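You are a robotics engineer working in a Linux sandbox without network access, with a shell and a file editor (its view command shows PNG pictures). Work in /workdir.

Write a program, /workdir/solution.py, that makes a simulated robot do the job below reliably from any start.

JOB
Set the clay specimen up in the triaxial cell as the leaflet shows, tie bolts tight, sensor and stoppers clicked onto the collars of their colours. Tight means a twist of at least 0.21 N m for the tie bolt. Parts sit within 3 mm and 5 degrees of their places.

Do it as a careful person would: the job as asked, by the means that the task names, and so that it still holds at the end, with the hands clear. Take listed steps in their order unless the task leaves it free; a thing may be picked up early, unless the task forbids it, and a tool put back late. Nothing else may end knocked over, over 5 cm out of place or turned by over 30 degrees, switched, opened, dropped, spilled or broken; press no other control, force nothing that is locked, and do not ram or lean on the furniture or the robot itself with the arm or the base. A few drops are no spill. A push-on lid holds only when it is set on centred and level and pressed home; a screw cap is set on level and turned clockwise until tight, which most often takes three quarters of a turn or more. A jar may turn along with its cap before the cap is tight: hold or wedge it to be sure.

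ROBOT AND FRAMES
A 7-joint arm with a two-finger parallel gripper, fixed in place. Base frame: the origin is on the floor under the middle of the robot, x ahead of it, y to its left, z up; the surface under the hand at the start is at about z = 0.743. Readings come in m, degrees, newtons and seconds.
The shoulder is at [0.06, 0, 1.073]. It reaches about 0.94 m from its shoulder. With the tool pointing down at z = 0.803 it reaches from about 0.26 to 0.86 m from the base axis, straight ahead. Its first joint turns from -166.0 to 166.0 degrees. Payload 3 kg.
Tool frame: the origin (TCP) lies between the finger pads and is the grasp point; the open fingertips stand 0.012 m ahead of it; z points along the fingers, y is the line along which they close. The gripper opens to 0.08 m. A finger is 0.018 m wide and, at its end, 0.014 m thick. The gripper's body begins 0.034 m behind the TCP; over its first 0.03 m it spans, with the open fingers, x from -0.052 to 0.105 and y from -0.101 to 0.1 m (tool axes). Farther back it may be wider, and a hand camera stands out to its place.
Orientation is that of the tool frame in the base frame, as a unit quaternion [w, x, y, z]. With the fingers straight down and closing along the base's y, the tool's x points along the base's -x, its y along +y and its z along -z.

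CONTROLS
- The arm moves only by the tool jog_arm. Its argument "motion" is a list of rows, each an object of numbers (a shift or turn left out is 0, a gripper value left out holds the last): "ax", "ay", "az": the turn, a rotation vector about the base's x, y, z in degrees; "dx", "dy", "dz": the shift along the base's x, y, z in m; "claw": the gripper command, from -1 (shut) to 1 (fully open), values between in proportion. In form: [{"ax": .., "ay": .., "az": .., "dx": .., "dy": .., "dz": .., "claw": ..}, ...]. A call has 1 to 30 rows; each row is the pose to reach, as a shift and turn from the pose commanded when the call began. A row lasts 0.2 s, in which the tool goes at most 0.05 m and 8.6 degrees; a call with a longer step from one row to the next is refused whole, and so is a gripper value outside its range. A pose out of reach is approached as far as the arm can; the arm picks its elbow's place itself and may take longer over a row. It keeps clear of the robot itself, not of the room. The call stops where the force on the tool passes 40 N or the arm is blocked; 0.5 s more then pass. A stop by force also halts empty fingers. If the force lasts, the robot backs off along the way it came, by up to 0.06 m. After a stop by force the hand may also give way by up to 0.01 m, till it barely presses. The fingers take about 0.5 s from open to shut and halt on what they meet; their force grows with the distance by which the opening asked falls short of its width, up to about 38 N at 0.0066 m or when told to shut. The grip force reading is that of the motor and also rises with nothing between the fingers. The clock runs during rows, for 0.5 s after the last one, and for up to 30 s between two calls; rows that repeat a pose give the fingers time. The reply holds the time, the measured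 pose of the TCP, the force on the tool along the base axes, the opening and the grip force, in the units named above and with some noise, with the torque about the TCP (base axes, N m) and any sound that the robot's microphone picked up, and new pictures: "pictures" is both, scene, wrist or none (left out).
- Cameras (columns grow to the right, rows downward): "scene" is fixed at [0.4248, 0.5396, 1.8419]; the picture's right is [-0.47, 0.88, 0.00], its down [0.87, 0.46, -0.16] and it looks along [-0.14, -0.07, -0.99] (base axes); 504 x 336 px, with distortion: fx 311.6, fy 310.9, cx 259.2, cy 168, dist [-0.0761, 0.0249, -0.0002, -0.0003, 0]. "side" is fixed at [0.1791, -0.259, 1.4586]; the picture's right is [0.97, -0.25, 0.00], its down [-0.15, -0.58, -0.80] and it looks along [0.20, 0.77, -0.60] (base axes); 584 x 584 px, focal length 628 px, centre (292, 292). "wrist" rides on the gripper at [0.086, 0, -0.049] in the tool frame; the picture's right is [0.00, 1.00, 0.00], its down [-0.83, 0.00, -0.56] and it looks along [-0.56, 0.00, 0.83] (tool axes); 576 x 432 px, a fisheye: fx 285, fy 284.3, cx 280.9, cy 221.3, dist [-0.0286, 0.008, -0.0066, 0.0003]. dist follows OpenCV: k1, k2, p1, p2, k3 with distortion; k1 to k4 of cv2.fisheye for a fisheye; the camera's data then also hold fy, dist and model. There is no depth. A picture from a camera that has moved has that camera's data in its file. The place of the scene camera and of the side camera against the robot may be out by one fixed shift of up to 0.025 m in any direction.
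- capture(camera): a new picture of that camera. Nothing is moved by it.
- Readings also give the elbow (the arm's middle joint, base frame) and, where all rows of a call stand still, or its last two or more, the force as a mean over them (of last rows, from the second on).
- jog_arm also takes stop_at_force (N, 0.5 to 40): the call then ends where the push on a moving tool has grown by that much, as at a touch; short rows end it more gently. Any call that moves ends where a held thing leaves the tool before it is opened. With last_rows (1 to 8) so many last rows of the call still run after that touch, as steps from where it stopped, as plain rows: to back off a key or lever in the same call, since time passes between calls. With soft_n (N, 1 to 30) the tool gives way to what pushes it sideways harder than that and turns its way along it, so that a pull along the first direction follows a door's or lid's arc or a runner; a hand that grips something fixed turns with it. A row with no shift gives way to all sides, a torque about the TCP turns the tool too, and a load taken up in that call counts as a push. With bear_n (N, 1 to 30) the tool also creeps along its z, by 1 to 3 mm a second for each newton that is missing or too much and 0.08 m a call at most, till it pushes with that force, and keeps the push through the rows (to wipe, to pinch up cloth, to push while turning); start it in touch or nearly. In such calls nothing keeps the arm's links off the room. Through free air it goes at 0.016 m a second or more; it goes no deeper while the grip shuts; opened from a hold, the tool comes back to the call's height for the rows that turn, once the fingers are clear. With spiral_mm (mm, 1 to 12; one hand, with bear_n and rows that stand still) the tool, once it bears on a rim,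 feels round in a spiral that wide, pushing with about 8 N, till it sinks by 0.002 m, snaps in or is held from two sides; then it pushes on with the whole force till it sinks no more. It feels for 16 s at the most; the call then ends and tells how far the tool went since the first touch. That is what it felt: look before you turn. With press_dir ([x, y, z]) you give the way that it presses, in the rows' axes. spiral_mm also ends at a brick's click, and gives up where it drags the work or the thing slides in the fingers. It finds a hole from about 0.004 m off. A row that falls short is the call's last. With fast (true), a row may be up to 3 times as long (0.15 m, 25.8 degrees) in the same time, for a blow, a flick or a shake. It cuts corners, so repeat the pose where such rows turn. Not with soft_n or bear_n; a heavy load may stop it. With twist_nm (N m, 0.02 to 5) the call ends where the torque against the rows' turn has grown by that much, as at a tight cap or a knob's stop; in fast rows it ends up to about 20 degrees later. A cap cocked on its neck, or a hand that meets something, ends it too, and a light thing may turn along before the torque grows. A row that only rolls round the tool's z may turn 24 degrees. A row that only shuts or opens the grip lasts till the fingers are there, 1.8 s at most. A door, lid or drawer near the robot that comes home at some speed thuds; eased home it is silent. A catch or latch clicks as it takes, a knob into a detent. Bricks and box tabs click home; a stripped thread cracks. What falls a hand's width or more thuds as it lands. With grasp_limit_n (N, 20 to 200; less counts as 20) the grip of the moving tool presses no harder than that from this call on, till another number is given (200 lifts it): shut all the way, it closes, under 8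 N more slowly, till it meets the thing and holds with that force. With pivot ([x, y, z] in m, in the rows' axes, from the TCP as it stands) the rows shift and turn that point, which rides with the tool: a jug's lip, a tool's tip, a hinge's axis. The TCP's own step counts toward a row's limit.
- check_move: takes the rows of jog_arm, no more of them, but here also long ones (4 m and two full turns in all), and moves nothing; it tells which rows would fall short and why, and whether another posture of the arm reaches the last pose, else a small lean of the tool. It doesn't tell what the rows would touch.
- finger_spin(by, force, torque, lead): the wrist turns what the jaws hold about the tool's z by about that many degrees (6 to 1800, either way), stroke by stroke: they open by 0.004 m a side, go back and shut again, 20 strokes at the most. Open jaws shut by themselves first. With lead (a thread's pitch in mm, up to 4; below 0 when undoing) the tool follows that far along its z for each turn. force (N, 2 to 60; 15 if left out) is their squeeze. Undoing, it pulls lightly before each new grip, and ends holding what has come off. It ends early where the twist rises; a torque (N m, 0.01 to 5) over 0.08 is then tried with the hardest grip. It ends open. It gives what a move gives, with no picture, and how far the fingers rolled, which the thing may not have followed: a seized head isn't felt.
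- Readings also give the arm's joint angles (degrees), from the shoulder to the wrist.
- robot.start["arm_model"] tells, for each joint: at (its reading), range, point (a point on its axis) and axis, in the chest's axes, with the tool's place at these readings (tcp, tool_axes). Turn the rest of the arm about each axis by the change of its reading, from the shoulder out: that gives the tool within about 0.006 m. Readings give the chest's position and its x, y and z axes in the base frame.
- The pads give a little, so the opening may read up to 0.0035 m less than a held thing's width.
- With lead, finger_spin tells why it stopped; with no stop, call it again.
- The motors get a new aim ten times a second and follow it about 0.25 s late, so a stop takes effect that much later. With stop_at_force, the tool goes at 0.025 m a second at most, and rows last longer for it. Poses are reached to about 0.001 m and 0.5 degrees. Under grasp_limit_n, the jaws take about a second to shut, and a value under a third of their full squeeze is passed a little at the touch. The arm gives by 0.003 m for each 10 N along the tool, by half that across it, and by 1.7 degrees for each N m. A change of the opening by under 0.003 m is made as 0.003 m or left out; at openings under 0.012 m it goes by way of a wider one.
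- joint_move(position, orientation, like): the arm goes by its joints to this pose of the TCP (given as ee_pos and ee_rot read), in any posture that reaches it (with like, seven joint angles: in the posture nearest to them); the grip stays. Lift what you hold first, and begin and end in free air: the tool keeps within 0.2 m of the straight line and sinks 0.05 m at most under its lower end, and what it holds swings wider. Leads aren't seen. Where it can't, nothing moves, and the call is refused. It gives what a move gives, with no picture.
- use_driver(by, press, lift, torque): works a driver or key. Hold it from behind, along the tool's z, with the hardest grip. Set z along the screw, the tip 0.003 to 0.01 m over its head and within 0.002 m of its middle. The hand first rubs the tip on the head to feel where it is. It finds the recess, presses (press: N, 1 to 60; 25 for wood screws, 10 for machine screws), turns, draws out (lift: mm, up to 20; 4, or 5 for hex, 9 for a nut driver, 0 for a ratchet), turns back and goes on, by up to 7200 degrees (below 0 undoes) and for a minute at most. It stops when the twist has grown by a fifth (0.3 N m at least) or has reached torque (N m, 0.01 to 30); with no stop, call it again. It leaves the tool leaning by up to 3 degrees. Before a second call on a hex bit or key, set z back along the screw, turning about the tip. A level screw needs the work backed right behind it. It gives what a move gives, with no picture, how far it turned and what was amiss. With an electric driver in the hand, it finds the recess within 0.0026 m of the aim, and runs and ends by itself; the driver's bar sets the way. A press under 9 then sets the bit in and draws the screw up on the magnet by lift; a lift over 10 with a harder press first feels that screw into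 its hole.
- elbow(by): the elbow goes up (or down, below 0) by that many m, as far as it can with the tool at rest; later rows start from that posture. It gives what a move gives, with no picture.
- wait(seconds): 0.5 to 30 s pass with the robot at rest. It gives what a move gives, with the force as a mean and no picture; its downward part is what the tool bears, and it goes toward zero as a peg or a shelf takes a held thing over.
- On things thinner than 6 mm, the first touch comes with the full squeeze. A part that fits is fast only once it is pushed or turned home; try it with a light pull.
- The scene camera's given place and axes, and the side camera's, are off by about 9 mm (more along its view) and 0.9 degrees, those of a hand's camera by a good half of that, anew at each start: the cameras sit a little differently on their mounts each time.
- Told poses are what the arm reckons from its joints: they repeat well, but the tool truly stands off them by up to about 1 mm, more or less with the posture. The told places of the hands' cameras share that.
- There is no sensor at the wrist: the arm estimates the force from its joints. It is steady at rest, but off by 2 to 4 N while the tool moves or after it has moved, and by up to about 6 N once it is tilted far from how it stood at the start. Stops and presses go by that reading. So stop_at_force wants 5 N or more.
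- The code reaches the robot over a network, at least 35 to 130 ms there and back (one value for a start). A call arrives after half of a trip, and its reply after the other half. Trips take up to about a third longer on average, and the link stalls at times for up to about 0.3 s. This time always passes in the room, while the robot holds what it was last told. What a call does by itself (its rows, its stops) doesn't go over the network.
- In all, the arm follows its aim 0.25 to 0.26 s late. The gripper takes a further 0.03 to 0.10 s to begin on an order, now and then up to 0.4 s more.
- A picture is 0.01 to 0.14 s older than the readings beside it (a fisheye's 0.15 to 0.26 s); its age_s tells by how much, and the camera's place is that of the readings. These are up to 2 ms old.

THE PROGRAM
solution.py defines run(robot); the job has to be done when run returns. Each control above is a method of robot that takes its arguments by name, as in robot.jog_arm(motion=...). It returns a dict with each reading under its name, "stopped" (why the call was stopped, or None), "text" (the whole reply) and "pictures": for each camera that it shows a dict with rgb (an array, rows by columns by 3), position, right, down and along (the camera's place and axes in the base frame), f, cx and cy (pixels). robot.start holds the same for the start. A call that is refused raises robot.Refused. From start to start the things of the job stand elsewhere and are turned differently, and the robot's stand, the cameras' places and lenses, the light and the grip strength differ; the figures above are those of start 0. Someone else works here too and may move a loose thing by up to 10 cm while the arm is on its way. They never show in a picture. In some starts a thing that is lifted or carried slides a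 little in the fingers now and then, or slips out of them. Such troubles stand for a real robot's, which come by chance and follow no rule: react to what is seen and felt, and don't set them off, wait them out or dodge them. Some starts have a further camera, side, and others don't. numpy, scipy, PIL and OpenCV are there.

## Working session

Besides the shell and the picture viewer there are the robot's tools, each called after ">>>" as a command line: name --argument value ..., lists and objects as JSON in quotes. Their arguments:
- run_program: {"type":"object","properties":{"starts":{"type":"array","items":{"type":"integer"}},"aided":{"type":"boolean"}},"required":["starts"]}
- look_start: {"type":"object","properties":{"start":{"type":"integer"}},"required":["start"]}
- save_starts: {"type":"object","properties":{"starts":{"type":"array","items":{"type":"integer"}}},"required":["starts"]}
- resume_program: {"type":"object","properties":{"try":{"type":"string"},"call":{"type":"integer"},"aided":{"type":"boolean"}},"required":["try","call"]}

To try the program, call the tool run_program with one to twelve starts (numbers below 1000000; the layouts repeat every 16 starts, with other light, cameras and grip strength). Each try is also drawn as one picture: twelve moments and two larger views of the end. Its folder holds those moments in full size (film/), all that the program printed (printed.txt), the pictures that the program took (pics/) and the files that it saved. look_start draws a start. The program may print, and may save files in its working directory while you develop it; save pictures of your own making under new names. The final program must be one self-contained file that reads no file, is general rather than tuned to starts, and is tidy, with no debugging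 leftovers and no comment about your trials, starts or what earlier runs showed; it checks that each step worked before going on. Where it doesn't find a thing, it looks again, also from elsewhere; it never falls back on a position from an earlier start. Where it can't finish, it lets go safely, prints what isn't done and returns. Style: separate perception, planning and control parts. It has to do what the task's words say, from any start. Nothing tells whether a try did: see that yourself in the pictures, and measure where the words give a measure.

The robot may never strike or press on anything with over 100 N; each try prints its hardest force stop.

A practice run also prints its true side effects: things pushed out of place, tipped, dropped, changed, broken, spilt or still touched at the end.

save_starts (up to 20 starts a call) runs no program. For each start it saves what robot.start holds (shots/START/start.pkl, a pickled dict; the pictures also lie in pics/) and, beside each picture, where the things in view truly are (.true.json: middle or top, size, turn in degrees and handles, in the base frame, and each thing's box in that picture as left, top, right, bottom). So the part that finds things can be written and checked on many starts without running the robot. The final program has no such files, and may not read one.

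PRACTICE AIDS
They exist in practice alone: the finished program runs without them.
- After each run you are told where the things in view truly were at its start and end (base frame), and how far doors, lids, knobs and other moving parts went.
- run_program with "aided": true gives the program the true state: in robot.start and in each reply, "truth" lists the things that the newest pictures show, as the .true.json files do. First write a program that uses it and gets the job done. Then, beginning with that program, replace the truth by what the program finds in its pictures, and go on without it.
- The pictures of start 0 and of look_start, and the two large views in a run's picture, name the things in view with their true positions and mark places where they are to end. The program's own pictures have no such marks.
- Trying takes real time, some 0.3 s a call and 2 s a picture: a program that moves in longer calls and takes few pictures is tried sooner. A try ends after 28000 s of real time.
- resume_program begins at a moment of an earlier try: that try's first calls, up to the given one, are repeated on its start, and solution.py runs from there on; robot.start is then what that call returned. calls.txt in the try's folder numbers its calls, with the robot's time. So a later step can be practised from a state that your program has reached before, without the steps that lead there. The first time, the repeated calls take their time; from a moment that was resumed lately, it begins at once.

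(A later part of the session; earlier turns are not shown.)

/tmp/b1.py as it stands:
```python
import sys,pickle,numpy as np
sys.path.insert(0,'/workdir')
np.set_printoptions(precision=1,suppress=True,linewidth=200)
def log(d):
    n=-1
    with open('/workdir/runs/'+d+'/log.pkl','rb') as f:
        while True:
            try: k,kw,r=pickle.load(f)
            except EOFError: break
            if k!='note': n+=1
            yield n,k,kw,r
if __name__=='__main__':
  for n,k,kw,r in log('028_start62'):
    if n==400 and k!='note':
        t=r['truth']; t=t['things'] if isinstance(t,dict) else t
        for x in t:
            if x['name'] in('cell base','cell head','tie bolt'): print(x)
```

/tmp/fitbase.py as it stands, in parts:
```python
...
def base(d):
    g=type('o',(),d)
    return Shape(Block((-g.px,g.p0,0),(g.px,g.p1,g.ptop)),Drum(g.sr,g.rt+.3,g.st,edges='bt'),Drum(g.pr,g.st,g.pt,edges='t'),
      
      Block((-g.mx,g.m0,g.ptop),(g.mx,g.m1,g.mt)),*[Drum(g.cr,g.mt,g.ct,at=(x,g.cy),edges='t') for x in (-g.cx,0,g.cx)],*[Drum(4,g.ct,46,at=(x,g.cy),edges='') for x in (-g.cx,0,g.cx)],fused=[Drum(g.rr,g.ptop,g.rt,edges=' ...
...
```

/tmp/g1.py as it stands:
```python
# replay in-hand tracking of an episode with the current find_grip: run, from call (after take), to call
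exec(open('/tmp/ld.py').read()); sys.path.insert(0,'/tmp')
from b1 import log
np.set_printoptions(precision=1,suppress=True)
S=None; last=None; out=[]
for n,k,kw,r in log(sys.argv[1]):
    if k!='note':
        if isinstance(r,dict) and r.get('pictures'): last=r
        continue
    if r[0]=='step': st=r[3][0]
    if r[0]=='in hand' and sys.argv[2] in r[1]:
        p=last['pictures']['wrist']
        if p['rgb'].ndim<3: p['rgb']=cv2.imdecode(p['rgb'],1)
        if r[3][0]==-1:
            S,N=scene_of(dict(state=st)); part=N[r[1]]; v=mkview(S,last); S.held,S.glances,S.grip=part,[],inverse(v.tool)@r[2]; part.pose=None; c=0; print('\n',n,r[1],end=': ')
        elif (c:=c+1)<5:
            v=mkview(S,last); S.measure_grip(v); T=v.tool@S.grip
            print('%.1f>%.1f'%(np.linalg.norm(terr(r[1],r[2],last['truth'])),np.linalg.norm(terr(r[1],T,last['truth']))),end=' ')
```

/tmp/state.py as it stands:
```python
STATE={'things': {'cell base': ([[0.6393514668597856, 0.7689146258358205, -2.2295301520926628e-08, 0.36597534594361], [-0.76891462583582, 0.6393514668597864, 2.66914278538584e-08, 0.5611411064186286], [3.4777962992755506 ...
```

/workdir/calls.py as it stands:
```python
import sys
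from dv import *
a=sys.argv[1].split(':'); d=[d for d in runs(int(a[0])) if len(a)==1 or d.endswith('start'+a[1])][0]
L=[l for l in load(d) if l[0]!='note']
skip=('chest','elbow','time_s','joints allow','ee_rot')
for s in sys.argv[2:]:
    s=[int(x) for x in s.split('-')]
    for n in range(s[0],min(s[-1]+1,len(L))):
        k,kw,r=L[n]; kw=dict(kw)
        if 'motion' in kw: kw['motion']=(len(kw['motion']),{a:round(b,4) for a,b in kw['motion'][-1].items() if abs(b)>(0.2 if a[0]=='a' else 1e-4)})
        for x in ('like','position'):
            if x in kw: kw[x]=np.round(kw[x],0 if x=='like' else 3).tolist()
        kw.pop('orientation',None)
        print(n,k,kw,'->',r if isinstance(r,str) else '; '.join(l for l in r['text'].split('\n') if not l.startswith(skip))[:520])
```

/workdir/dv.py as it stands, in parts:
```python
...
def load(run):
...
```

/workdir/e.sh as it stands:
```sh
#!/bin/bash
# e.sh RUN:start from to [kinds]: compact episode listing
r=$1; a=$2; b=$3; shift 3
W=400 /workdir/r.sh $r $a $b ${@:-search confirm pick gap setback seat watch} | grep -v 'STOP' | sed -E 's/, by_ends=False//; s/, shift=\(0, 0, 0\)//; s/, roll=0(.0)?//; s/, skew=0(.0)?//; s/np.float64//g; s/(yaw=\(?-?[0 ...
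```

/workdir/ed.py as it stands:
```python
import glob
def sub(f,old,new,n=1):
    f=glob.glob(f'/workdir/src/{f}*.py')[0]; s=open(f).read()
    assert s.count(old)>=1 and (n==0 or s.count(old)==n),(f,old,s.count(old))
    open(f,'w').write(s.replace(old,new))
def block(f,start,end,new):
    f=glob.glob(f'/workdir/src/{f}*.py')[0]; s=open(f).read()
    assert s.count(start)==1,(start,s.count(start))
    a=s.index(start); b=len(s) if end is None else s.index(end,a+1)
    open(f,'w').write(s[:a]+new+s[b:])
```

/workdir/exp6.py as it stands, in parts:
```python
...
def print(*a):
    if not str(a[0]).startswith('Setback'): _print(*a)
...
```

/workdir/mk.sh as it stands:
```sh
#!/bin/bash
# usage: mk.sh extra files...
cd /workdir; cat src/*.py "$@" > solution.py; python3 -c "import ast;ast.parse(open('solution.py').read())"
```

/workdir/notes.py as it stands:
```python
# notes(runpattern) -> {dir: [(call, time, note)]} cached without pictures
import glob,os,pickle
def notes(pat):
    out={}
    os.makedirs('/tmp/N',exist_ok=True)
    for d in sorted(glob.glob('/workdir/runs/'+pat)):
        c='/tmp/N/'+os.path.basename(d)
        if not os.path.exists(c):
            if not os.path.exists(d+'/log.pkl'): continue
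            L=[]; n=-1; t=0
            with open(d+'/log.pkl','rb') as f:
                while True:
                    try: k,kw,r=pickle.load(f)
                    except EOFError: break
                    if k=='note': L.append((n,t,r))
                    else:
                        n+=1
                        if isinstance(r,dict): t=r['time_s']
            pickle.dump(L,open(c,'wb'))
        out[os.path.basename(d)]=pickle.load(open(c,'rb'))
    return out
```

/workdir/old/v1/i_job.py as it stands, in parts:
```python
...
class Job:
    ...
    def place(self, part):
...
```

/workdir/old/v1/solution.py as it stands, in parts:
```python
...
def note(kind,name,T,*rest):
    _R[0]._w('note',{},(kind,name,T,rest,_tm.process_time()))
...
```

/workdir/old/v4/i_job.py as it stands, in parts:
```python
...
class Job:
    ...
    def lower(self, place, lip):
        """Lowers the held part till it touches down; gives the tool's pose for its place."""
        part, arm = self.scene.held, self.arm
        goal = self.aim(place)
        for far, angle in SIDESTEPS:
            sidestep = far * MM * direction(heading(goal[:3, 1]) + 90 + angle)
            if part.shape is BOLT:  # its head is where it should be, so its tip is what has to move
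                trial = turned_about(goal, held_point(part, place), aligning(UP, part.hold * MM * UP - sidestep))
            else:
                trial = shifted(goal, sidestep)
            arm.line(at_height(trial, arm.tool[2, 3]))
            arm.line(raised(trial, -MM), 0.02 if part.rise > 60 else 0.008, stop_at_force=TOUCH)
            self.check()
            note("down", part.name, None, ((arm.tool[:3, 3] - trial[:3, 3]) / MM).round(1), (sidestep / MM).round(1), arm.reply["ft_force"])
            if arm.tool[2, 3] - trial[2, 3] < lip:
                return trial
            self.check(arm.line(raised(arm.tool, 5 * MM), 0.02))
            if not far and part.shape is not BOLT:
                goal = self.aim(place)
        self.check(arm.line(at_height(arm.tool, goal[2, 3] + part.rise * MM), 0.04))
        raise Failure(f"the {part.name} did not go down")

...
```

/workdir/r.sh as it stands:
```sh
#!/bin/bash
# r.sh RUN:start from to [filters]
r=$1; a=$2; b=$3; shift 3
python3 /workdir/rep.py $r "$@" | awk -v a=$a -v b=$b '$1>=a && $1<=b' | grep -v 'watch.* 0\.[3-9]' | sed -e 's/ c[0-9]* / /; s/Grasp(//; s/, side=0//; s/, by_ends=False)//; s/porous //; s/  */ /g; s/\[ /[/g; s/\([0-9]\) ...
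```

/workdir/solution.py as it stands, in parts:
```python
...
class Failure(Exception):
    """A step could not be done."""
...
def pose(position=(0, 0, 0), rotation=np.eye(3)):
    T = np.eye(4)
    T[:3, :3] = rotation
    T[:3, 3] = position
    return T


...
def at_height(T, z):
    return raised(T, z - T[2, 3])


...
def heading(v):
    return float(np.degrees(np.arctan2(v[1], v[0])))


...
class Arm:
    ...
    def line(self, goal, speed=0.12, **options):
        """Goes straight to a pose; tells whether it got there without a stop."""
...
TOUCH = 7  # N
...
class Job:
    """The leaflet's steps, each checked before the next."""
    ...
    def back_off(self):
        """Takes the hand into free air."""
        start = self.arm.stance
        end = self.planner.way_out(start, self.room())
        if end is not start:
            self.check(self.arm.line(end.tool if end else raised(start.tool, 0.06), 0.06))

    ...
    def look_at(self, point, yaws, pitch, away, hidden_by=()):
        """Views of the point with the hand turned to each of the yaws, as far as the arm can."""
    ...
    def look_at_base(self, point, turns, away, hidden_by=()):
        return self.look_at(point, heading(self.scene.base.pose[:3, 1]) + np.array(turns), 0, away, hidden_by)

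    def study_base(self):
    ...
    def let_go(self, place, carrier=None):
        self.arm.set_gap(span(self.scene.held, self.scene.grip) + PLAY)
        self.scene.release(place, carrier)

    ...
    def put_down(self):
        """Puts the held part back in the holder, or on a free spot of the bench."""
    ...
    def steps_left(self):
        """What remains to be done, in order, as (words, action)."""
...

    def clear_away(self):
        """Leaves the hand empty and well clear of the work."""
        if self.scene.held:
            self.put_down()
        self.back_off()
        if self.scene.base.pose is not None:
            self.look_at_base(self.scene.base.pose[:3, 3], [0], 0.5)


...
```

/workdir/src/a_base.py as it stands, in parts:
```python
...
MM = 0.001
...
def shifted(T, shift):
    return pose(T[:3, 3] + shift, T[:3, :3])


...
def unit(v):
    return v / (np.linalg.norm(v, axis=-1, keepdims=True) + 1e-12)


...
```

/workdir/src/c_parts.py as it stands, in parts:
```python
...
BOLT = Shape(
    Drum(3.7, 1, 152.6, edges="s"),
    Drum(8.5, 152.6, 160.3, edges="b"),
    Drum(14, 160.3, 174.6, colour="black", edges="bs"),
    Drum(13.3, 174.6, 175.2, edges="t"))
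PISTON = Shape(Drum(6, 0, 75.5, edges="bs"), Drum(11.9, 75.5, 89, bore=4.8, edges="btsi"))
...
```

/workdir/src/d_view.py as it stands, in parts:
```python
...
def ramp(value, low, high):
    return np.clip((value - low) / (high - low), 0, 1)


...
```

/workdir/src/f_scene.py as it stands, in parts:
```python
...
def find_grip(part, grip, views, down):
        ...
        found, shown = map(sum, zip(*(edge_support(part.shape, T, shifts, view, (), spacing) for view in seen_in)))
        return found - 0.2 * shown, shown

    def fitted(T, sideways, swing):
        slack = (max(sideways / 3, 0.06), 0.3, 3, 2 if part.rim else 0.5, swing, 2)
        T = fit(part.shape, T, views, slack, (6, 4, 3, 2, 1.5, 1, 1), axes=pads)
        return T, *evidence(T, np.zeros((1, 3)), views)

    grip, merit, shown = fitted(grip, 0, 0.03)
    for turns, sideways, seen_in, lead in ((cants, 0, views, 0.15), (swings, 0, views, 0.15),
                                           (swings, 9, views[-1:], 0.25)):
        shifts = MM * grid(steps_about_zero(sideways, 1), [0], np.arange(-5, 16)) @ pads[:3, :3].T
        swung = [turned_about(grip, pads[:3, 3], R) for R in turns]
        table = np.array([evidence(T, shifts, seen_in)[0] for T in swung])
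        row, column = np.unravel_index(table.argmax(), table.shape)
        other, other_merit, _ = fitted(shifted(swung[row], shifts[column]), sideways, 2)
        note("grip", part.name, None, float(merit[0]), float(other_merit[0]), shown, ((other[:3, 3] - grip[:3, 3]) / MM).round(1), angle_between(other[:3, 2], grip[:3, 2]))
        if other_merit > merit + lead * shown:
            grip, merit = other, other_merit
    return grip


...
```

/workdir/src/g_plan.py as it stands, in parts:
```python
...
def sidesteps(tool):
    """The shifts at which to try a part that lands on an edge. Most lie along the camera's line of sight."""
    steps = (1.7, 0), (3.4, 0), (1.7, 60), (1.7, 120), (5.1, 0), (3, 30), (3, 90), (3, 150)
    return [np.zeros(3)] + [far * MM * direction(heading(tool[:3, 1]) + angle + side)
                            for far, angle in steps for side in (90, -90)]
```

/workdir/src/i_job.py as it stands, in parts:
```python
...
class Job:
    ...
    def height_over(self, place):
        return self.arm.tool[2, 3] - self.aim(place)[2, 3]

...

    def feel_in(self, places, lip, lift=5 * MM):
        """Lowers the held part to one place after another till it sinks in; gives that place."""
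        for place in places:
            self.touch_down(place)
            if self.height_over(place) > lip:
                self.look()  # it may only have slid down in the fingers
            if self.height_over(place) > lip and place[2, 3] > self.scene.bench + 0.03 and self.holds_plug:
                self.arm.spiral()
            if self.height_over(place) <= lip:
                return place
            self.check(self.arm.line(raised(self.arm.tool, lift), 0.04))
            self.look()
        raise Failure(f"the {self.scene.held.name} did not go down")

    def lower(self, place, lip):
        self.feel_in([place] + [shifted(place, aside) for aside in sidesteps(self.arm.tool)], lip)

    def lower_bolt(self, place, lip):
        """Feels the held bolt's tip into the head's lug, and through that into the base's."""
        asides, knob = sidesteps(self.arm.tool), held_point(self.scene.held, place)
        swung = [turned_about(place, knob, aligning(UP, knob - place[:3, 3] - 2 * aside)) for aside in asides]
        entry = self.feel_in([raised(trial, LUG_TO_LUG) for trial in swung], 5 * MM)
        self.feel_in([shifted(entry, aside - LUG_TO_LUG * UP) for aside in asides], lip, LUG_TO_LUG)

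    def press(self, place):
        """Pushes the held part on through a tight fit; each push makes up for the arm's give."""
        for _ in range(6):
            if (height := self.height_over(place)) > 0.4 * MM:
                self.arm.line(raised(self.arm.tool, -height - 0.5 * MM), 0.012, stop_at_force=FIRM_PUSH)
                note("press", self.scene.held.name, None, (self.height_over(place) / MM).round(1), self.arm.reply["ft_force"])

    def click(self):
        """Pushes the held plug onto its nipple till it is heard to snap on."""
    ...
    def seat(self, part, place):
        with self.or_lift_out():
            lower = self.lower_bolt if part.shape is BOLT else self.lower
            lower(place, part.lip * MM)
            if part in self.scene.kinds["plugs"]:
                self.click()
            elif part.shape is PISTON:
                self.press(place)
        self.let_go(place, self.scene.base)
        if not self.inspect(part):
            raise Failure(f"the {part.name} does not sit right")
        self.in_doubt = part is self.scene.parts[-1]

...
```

```bash
cd /workdir && cat /tmp/state.py; python3 - <<'E'
from ed import *
sub('i_','''            if self.height_over(place) > lip and place[2, 3] > self.scene.bench + 0.03 and self.holds_plug:
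''','''            if spiral and self.height_over(place) > lip:
''')
sub('i_','def feel_in(self, places, lip, lift=5 * MM):','def feel_in(self, places, lip, lift=5 * MM, spiral=False):')
sub('i_','''    def lower(self, place, lip):
        self.feel_in([place] + [shifted(place, aside) for aside in sidesteps(self.arm.tool)], lip)
''','''    def lower(self, place, lip, spiral=False):
        self.feel_in([place] + [shifted(place, aside) for aside in sidesteps(self.arm.tool)], lip, spiral=spiral)
''')
sub('i_','''            lower = self.lower_bolt if part.shape is BOLT else self.lower
            lower(place, part.lip * MM)
            if part in self.scene.kinds["plugs"]:
                self.click()
            elif part.shape is PISTON:
                self.press(place)
''','''            if part.shape is BOLT:
                self.lower_bolt(place, part.lip * MM)
            elif part in self.scene.kinds["plugs"]:
                self.lower(place, part.lip * MM, spiral=True)
                self.click()
            else:
                self.lower(place, part.lip * MM)
            if part.shape is PISTON:
                self.press(place)
''')
sub('f_','''    def fitted(T, sideways, swing):
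        slack = (max(sideways / 3, 0.06), 0.3, 3, 2 if part.rim else 0.5, swing, 2)
''','''    def fitted(T, sideways, slide, swing):
        slack = (max(sideways / 3, 0.06), 0.3, max(slide, 0.06), 2 if part.rim else 0.5, swing, 2)
''')
sub('f_','''    grip, merit, shown = fitted(grip, 0, 0.03)
''','''    across_sight = 1 - (unit(views[-1].eye - pads[:3, 3]) @ pads[:3, 2]) ** 2
    grip, merit, shown = fitted(grip, 0, 3 * ramp(across_sight, 0.05, 0.5), 0.03)
''')
sub('f_','shifts[column]), sideways, 2)','shifts[column]), sideways, 3, 2)')
E
for s in 79 77; do python3 /tmp/g1.py 030_start$s stopper; done; python3 /tmp/g1.py 030_start75 o
```

```text
STATE={'things': {'cell base': ([[0.6393514668597856, 0.7689146258358205, -2.2295301520926628e-08, 0.36597534594361], [-0.76891462583582, 0.6393514668597864, 2.66914278538584e-08, 0.5611411064186286], [3.4777962992755506e-08, 7.79798759258808e-11, 0.9999999999999994, 0.7425663887727998], [0.0, 0.0, 0.0, 1.0]], None, None), 'parts holder': ([[0.7741045137010406, 0.6330578187398648, -9.218442351291385e-10, 0.6400837409777366], [-0.6330578187398648, 0.7741045137010405, 1.6270953711806237e-09, 0.3994375375065163], [1.7436492299040836e-09, -6.759611703442249e-10, 1.0, 0.7417844278345295], [0.0, 0.0, 0.0, 1.0]], None, None), 'leaflet': ([[0.6683029242617168, 0.7438892400238346, 3.7232723838175477e-09, 0.34996603400136944], [-0.7438892400238345, 0.6683029242617167, 1.3405881093306532e-08, 0.7445866225143506], [7.48421687642126e-09, -1.1728891800960035e-08, 1.0, 0.741784426790644], [0.0, 0.0, 0.0, 1.0]], None, None), 'lower porous disc': ([[0.9854064089962872, -0.17021812215225854, -2.2160469323832245e-08, 0.3660415142249758], [0.17021812215225945, 0.9854064089962874, 2.7257047540493738e-08, 0.560950039522583], [1.7197425050321197e-08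, -3.0631382811025346e-08, 0.9999999999999994, 0.7865334986523106], [0.0, 0.0, 0.0, 1.0]], 'cell base', [0.0, 0.0, 44.0]), 'clay specimen': ([[0.8156142633120961, 0.578596036524505, -2.2169225386896795e-08, 0.36568764752367866], [-0.5785960365245043, 0.8156142633120966, 2.7935292719591065e-08, 0.5611022862435489], [3.424478607884067e-08, -9.957397250207365e-09, 0.9999999999999994, 0.7929115135887996], [0.0, 0.0, 0.0, 1.0]], 'cell base', [0.0, 0.0, 50.3]), 'upper porous disc': ([[0.9958602613677624, 0.09089741376151185, -2.2194519688327312e-08, 0.3652637730510457], [-0.090897413761511, 0.9958602613677626, 2.7167888925371904e-08, 0.5614471779305455], [2.45721310184322e-08, -2.5037996526672154e-08, 0.9999999999999994, 0.8688441123242749], [0.0, 0.0, 0.0, 1.0]], 'cell base', [0.0, 0.0, 126.3]), 'top platen': ([[0.640419850020437, 0.7680250098140037, -2.2144327777828898e-08, 0.3668758128884575], [-0.7680250098140032, 0.6404198500204378, 2.6801819813907983e-08, 0.561709711709258], [3.476613499988694e-08, -1.5701986659388598e-10, 0.9999999999999994, 0.8751297856429375], [0.0, 0.0, 0.0, 1.0]], 'cell base', [0.0, 0.0, 132.6]), 'cell wall': ([[0.7684404093966277, -0.6399213523600713, -2.1295939371440965e-08, 0.36589693633149595], [0.6399213523600721, 0.7684404093966274, 2.3210675598300774e-08, 0.5618216728869798], [1.5116534510329378e-09, -3.146374738147782e-08, 0.9999999999999996, 0.7725782334168944], [0.0, 0.0, 0.0, 1.0]], 'cell base', [0.0, 0.0, 30.0]), 'cell head': ([[0.35269762996660664, -0.9357373465967561, -2.114594244541791e-08, 0.3658455980084623], [0.9357373465967567, 0.35269762996660603, 2.2654616164095822e-08, 0.5615061594022269], [-1.3740646633637488e-08, -2.7777277504045947e-08, 0.9999999999999996, 0.8988736532634067], [0.0, 0.0, 0.0, 1.0]], 'cell base', [0.0, 0.0, 156.0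]), 'tie bolt 1': ([[-0.9855375792296324, 0.169204576043396, -0.009246154453101488, 0.42230276263075134], [-0.16926014015627394, -0.9855555352004511, 0.0055939243855333024, 0.602051188752311], [-0.008166081096499493, 0.007078028095950611, 0.9999416066140054, 0.7535663887806691], [0.0, 0.0, 0.0, 1.0]], 'cell base', [3.796405077356795e-15, 62.0, 11.0]), 'tie bolt 2': ([[0.6393518754305264, 0.7688753066891016, 0.007742231410162485, 0.30021028439858083], [-0.7689142788712134, 0.6393180764308828, 0.006574868567355907, 0.5859778592336496], [0.00010550559373846969, -0.010156766830847364, 0.9999484131474551, 0.7535663869064709], [0.0, 0.0, 0.0, 1.0]], 'cell base', [-53.693575034635195, -31.000000000000007, 11.0]), 'tie bolt 3': ([[0.9081937563438428, -0.4185310730334882, -0.003980181339780499, 0.3740473581050222], [0.4185474178051456, 0.9081137015548959, 0.012147596342922345, 0.5045416528127742], [-0.0014696893228531766, -0.012698265775388726, 0.9999182936918355, 0.7535663906539151], [0.0, 0.0, 0.0, 1.0]], 'cell base', [53.69357503463518, -31.00000000000003, 11.0]), 'loading piston': (None, None, [0.0, 0.0, 148.6]), 'steel ball': ([[0.7741045137010406, 0.6330578187398648, -9.218442351291385e-10, 0.6684878639431276], [-0.6330578187398648, 0.7741045137010405, 1.6270953711806237e-09, 0.3393920897815086], [1.7436492299040836e-09, -6.759611703442249e-10, 1.0, 0.7662844279584133], [0.0, 0.0, 0.0, 1.0]], 'parts holder', [0.0, 0.0, 236.0]), 'blue stopper': ([[1.8313984845679614e-10, -0.3202317821473695, -0.947339224197288, 0.2438055376455414], [-6.237872000925506e-11, -0.947339224197288, 0.3202317821473695, 0.4359357977216564], [-1.0, 4.466081664691979e-13, -1.9347121063330568e-10, 0.7526844279776962], [0.0, 0.0, 0.0, 1.0]], None, [-50.0, -101.9, 30.3]), 'pressure sensor': ([[1.6878814210940993e-10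, -0.7079133320838555, -0.7062993092577202, 0.33400171606335993], [-1.694693877607375e-10, -0.7062993092577203, 0.7079133320838555, 0.34069572594564607], [-1.0, 2.0873541882197017e-13, -2.391845871586848e-10, 0.7526844279755734], [0.0, 0.0, 0.0, 1.0]], None, [0.0, -101.9, 30.3]), 'red stopper': ([[1.815179970726709e-10, 0.265975619148628, -0.9639797560211024, 0.1750065058110423], [5.0082112647660074e-11, -0.9639797560211024, -0.26597561914862805, 0.5522384616854985], [-1.0, 1.2189269098891365e-15, -1.8830029545128517e-10, 0.7526844279787324], [0.0, 0.0, 0.0, 1.0]], None, [50.0, -101.9, 30.3])}, 'mount': [[9.66594188700487e-06, -0.8270239811664518, -0.5621666429824539, 0.08519045106799153], [0.9999999603825284, 0.0001661432534728613, -0.00022722535216490591, -0.0008567876104464122], [0.0002813210104283814, -0.5621666185144859, 0.827023950007784, -0.04845965431810573], [0.0, 0.0, 0.0, 1.0]], 'C': [[0.999990423138628, 0.0042512244017755794, -0.0010395778535461152, -0.0034654487349233755], [-0.004240234028913712, 0.99993739518372, 0.01035500500128985, -0.0007453274183064143], [0.0010835342209076144, -0.010350497779452131, 0.9999458451082787, 0.0006733583571248505], [0.0, 0.0, 0.0, 1.0]], 'held': 'loading piston', 'grip': [[-0.8632102745351203, -0.5048415223425069, -0.001749072867725146, 0.0007638461149472309], [-0.5048439031156257, 0.8632095398081351, 0.0013870368420262908, 0.00018332072732363258], [0.0008095825943662964, 0.002080313226571983, -0.9999975084333432, 0.08458620331092925], [0.0, 0.0, 0.0, 1.0]], 'extra': {}}

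 547 blue stopper: 2.9>1.4 4.0>1.3 4.2>1.7 4.7>2.0 
 669 red stopper: 4.1>0.9 3.9>0.8 3.8>0.8 3.7>1.0 
 812 red stopper: 0.7>0.8 1.2>1.5 0.7>0.9 1.2>1.3 
 554 blue stopper: 0.5>0.4 0.6>0.7 1.1>1.2 0.9>0.9 
 592 blue stopper: 0.7>0.8 0.7>0.8 1.0>0.9 0.7>0.8 
 704 red stopper: 3.6>1.3 3.1>0.5 3.5>0.7 3.5>0.6 
 76 lower porous disc: 1.0>1.0 1.4>1.4 1.1>1.1 1.1>1.1 
 136 upper porous disc: 1.3>1.3 0.5>0.5 0.9>0.9 1.1>1.1 
 167 top platen: 0.9>0.9 0.7>0.7 0.7>0.7 0.6>0.6 
 292 tie bolt 1: 0.5>0.5 0.2>0.2 1.1>1.1 0.7>0.7 
 330 tie bolt 2: 1.7>1.7 0.9>0.9 0.6>0.6 0.8>0.8 
 369 tie bolt 3: 1.3>1.3 0.4>0.4 0.8>0.8 1.1>1.1 
 506 loading piston: 1.2>1.2 1.5>1.5 1.4>1.4 1.2>1.2 
 578 blue stopper: 0.7>0.5 2.0>2.4 1.7>2.1 1.0>1.3 
 648 pressure sensor: 1.1>1.1 0.7>0.7 0.9>0.9 0.9>0.9 
 682 pressure sensor: 0.7>0.6 1.4>1.2 0.9>0.7 1.5>1.4 
 726 red stopper: 0.7>0.7 1.4>1.4 1.0>1.0 1.4>1.4 
```

```bash
cd /workdir && cat > mkstate.py <<'E'
# mkstate.py RUNDIR call -> /tmp/state.py ; build with ./mk.sh /tmp/state.py rec.py
import sys
from notes import notes
ns=notes(sys.argv[1])[sys.argv[1]]
st=[n for c,t,n in ns if n[0]=='step' and c==int(sys.argv[2])][-1][3][0]
open('/tmp/state.py','w').write('STATE='+repr(st)+'\n')
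E
python3 mkstate.py 030_start79 534 && cat >> /tmp/state.py <<'E'
for _n,_d in (('blue stopper',(2.5,0,0)),('pressure sensor',(0,2.5,0)),('red stopper',(-1.5,-2,0))):
    _t=list(STATE['things'][_n]); _t[2]=list(np.array(_t[2])+_d); STATE['things'][_n]=_t
E
./mk.sh /tmp/state.py rec.py
```

```text
(no output)
```

>>> resume_program --try "030_start79" --call 534 --aided true

```text
start 79: the program ran to its end; ended at 1827 s after 153 calls; force stops 0; side effects: none; picture: runs/033_start79/film.png
truly, at the start (base frame, m): porous disc middle [0.534, 0.404, 0.755], turned 34.0 degrees; clay specimen middle [0.286, 0.407, 0.768], turned 177.0 degrees; porous disc middle [0.576, 0.342, 0.755], turned 34.0 degrees; top platen middle [0.225, 0.669, 0.738], turned -170.0 degrees; cell wall middle [0.301, 0.815, 0.795], turned -146.0 degrees; cell head middle [0.118, 0.768, 0.751], turned -57.0 degrees; loading piston middle [0.778, 0.286, 0.775], turned 81.0 degrees; steel ball middle [0.615, 0.284, 0.763], turned 34.0 degrees; tie bolt middle [0.602, 0.419, 0.828], turned 34.0 degrees; tie bolt middle [0.636, 0.369, 0.828], turned 34.0 degrees; tie bolt middle [0.669, 0.32, 0.828], turned 34.0 degrees; blue stopper middle [0.443, 0.303, 0.741], turned 14.0 degrees; pressure sensor middle [0.339, 0.355, 0.741], turned 81.0 degrees; red stopper middle [0.439, 0.211, 0.741], turned 159.0 degrees; parts holder middle [0.605, 0.349, 0.753], turned -56.0 degrees
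truly, at the end (base frame, m): porous disc middle [0.422, 0.547, 0.778], turned 66.0 degrees; clay specimen middle [0.421, 0.546, 0.819], turned -87.0 degrees; porous disc middle [0.422, 0.547, 0.861], turned 66.0 degrees; top platen middle [0.421, 0.547, 0.872], turned -150.0 degrees; cell wall middle [0.421, 0.547, 0.826], turned -34.0 degrees; cell head middle [0.428, 0.553, 0.908], turned -54.0 degrees; loading piston middle [0.421, 0.547, 0.924], turned -79.0 degrees; steel ball middle [0.421, 0.547, 0.975], turned 68.0 degrees; tie bolt middle [0.471, 0.583, 0.837], turned -70.0 degrees; tie bolt middle [0.364, 0.573, 0.837], turned -104.0 degrees; tie bolt middle [0.427, 0.486, 0.837], turned 61.0 degrees; blue stopper middle [0.309, 0.528, 0.781], turned -145.0 degrees; pressure sensor middle [0.338, 0.488, 0.788], turned -99.0 degrees; red stopper middle [0.367, 0.447, 0.781], turned -69.0 degrees; cell base middle [0.403, 0.535, 0.753], turned -54.0 degrees
The cell is set up.
real 272 cpu 23
```

```bash
cd /workdir; ./e.sh 33:79 0 999 down click seat; python3 calls.py 33:79 1-153 | grep spiral | cut -c1-200
```

```text
27 t1620 down blue stopper [-0.2 0.2 14.1] True [0.4, 4.3, 1.2]
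30 t1627 click blue stopper 793 [-1.1, 4.2, 10.1] None
31 t1628 click blue stopper 792 [-1.6, 2.5, 17.6] None
32 t1629 click blue stopper 792 [-0.4, 2.0, 22.9] snap
45 t1653 seat blue stopper err [0.7 -0.9 0.1] tilt 0.9/0 0.67 [-1.3 2.6 0.2] 0.85
68 REFUSED joint_move it found no way there; nothing moved
92 t1716 down pressure sensor [-1.4 -0.2 12.2] True [-1.1, 3.2, 1.1]
95 t1723 click pressure sensor 800 [-2.2, 3.1, 8.9] None
96 t1724 click pressure sensor 799 [-3.1, 1.3, 16.3] snap
107 t1744 seat pressure sensor err [0.9 -0.7 0.3] tilt 0.4/0 0.574 [-2 -1.2 0.4] 0.377
131 t1780 down red stopper [1.5 0.7 11 ] True [0.7, 8.2, -0.9]
134 t1791 click red stopper 792 [-0.3, 4.7, 7.1] None
135 t1792 click red stopper 791 [-2.2, 3.5, 13.2] snap
146 t1814 seat red stopper err [0.5 -0.4 0.9] tilt 0.4/0 0.711 [1.9 0.1 1 ] 0.369
151 t1823 seat steel ball err [1.1 -1.1 -0.6] tilt 0.0/7 0.415 [0 0 0] 0
29 jog_arm {'motion': (5, {}), 'bear_n': 9, 'spiral_mm': 6, 'press_dir': [0, 0, -1]} -> ee_pos: [0.3057, 0.5254, 0.7929]; ft_force: [-0.8, 5.1, 3.3]; mean force: [-0.19, 4.24, 6.98]; wrist_torque: [-0
94 jog_arm {'motion': (5, {}), 'bear_n': 9, 'spiral_mm': 6, 'press_dir': [0, 0, -1]} -> ee_pos: [0.3373, 0.4831, 0.8002]; ft_force: [-1.6, 3.7, 3.0]; mean force: [-2.73, 3.29, 6.07]; wrist_torque: [-0
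133 jog_arm {'motion': (5, {}), 'bear_n': 9, 'spiral_mm': 6, 'press_dir': [0, 0, -1]} -> ee_pos: [0.3696, 0.4423, 0.7926]; ft_force: [0.7, 5.6, 0.5]; mean force: [-0.65, 5.58, 6.93]; wrist_torque: [-0
```

```bash
cd /workdir; for f in runs/*/crash.txt; do echo $f $(tail -1 $f | cut -c1-100) $(grep -o 'in [a-z_]*$' $f | tail -1); done; cat /tmp/lint.py; grep -h -c Setback runs/02[89]*/printed.txt runs/030*/printed.txt | tr '\n' ' '; grep -h 'real' runs/029*/printed.txt runs/030*/printed.txt | tr '\n' ';'
```

```text
runs/026_start51/crash.txt RecursionError: maximum recursion depth exceeded in _wrapreduction_any_all
runs/026_start52/crash.txt RecursionError: maximum recursion depth exceeded in _wrapreduction_any_all
runs/026_start53/crash.txt RecursionError: maximum recursion depth exceeded in _wrapreduction_any_all
runs/026_start54/crash.txt RecursionError: maximum recursion depth exceeded in pose
runs/026_start55/crash.txt RecursionError: maximum recursion depth exceeded in _wrapreduction_any_all
runs/026_start56/crash.txt RecursionError: maximum recursion depth exceeded in _wrapreduction_any_all
runs/026_start57/crash.txt RecursionError: maximum recursion depth exceeded in _wrapreduction_any_all
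runs/026_start59/crash.txt RecursionError: maximum recursion depth exceeded in _wrapreduction_any_all
runs/027_start56/crash.txt TypeError: 'NoneType' object is not subscriptable in free_spots
import ast,builtins,sys,re
src=open('/workdir/solution.py').read(); t=ast.parse(src)
defined=set(dir(builtins))
for n in ast.walk(t):
    if isinstance(n,ast.Name) and isinstance(n.ctx,ast.Store): defined.add(n.id)
    elif isinstance(n,(ast.FunctionDef,ast.ClassDef)): defined.add(n.name)
    elif isinstance(n,ast.arg): defined.add(n.arg)
    elif isinstance(n,ast.alias): defined.add((n.asname or n.name).split('.')[0])
    elif isinstance(n,ast.ExceptHandler) and n.name: defined.add(n.name)
    elif isinstance(n,ast.Attribute) and isinstance(n.ctx,ast.Store): defined.add(n.attr)
for n in ast.walk(t):
    if isinstance(n,ast.Name) and n.id not in defined: print('undefined',n.id,n.lineno)
    if isinstance(n,ast.Attribute) and n.attr not in defined and re.search(r'(self|scene|arm|planner|part|job|view|thing)$',ast.unparse(n.value)): print('attr?',ast.unparse(n),n.lineno)
for n in ast.walk(t):
    names=[n.name] if isinstance(n,(ast.FunctionDef,ast.ClassDef)) else [n.id] if isinstance(n,ast.Name) and n.id.isupper() and len(n.id)>2 else []
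    for x in names:
        if len(re.findall(r'\b'+x+r'\b',src))<2 and not x.startswith('_'): print('unused',x)
for i,l in enumerate(src.split('\n')):
    if len(l)>120 and 'note(' not in l and i<src[:src.find('# ---- development')].count('\n'): print('long',i+1,len(l))
8 1 10 1 0 0 8 0 8 4 2 0 1 0 0 0 0 0 0 1 1 1 0 1 real 3599 cpu 918;real 2820 cpu 429;real 2769 cpu 251;real 2235 cpu 180;real 2477 cpu 200;real 2634 cpu 194;real 2336 cpu 175;real 2235 cpu 173;real 2474 cpu 221;real 2542 cpu 233;real 2331 cpu 208;real 2384 cpu 236;real 2453 cpu 237;real 2943 cpu 482;real 2163 cpu 181;real 2709 cpu 234;
```

```bash
cd /workdir && python3 - <<'E'
from ed import *
sub('i_','''        return self.look_at(point, heading(self.scene.base.pose[:3, 1]) + np.array(turns), 0, away, hidden_by)
''','''        views = self.look_at(point, heading(self.scene.base.pose[:3, 1]) + np.array(turns), 0, away, hidden_by)
        if not views:
            raise Failure("the camera gets no view of the cell")
        return views
''')
block('i_','    def clear_away(self):',None,'''    def empty_hand(self):
        """Puts down what is still held: on a free spot if one is known, or else by touch where it is."""
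        if self.scene.held and not self.scene.lost:
            with contextlib.suppress(Failure):
                self.put_down()
        if self.scene.held:
            self.arm.line(at_height(self.arm.tool, self.scene.bench), 0.02, stop_at_force=TOUCH)
            self.let_go(self.arm.tool @ self.scene.grip)

    def stand_clear(self):
        self.back_off()
        if self.scene.base.pose is not None:
            self.look_at_base(self.scene.base.pose[:3, 3], [0], 0.5)


def run(robot):
    job = Job(robot)
    for stage in (job.do, job.empty_hand, job.stand_clear):
        try:
            stage()
        except Exception as error:  # whatever has gone wrong, the hand must still let go and stand clear
            print(f"Gave up: {error}.")
    left = [words for words, _ in job.steps_left()]
    print(f"Not done: {'; '.join(left)}." if left else "The cell is set up.")
''')
E
cat > final.sh <<'E'
#!/bin/bash
# builds the final solution.py: no recorder, no note lines
cd /workdir; cat src/*.py | grep -vE '^\s*note\(|^\s*before = self\.grip$' > solution.py; python3 -c "import ast;ast.parse(open('solution.py').read())"; python3 /tmp/lint.py; grep -n 'note(\|_dump\|truth\|open(' solution.py; wc -l solution.py
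E
chmod +x final.sh; ./final.sh; python3 -m pyflakes solution.py 2>&1 | head; python3 -c "
import importlib.util,pickle
s=importlib.util.spec_from_file_location('s','/workdir/solution.py'); m=importlib.util.module_from_spec(s); s.loader.exec_module(m)
j=m.Job(type('R',(),{'start':pickle.load(open('/workdir/shots/0/start.pkl','rb'))})()); print(len(j.steps_left()))"; grep -n -B3 -A3 '^# =====' solution.py | grep -c .; df -h /workdir | tail -1; du -sh runs
```

```text
2407 solution.py
python3.13: No module named pyflakes
24
59
/dev/vda        252G   17G   65G  21% /
14G	runs
```

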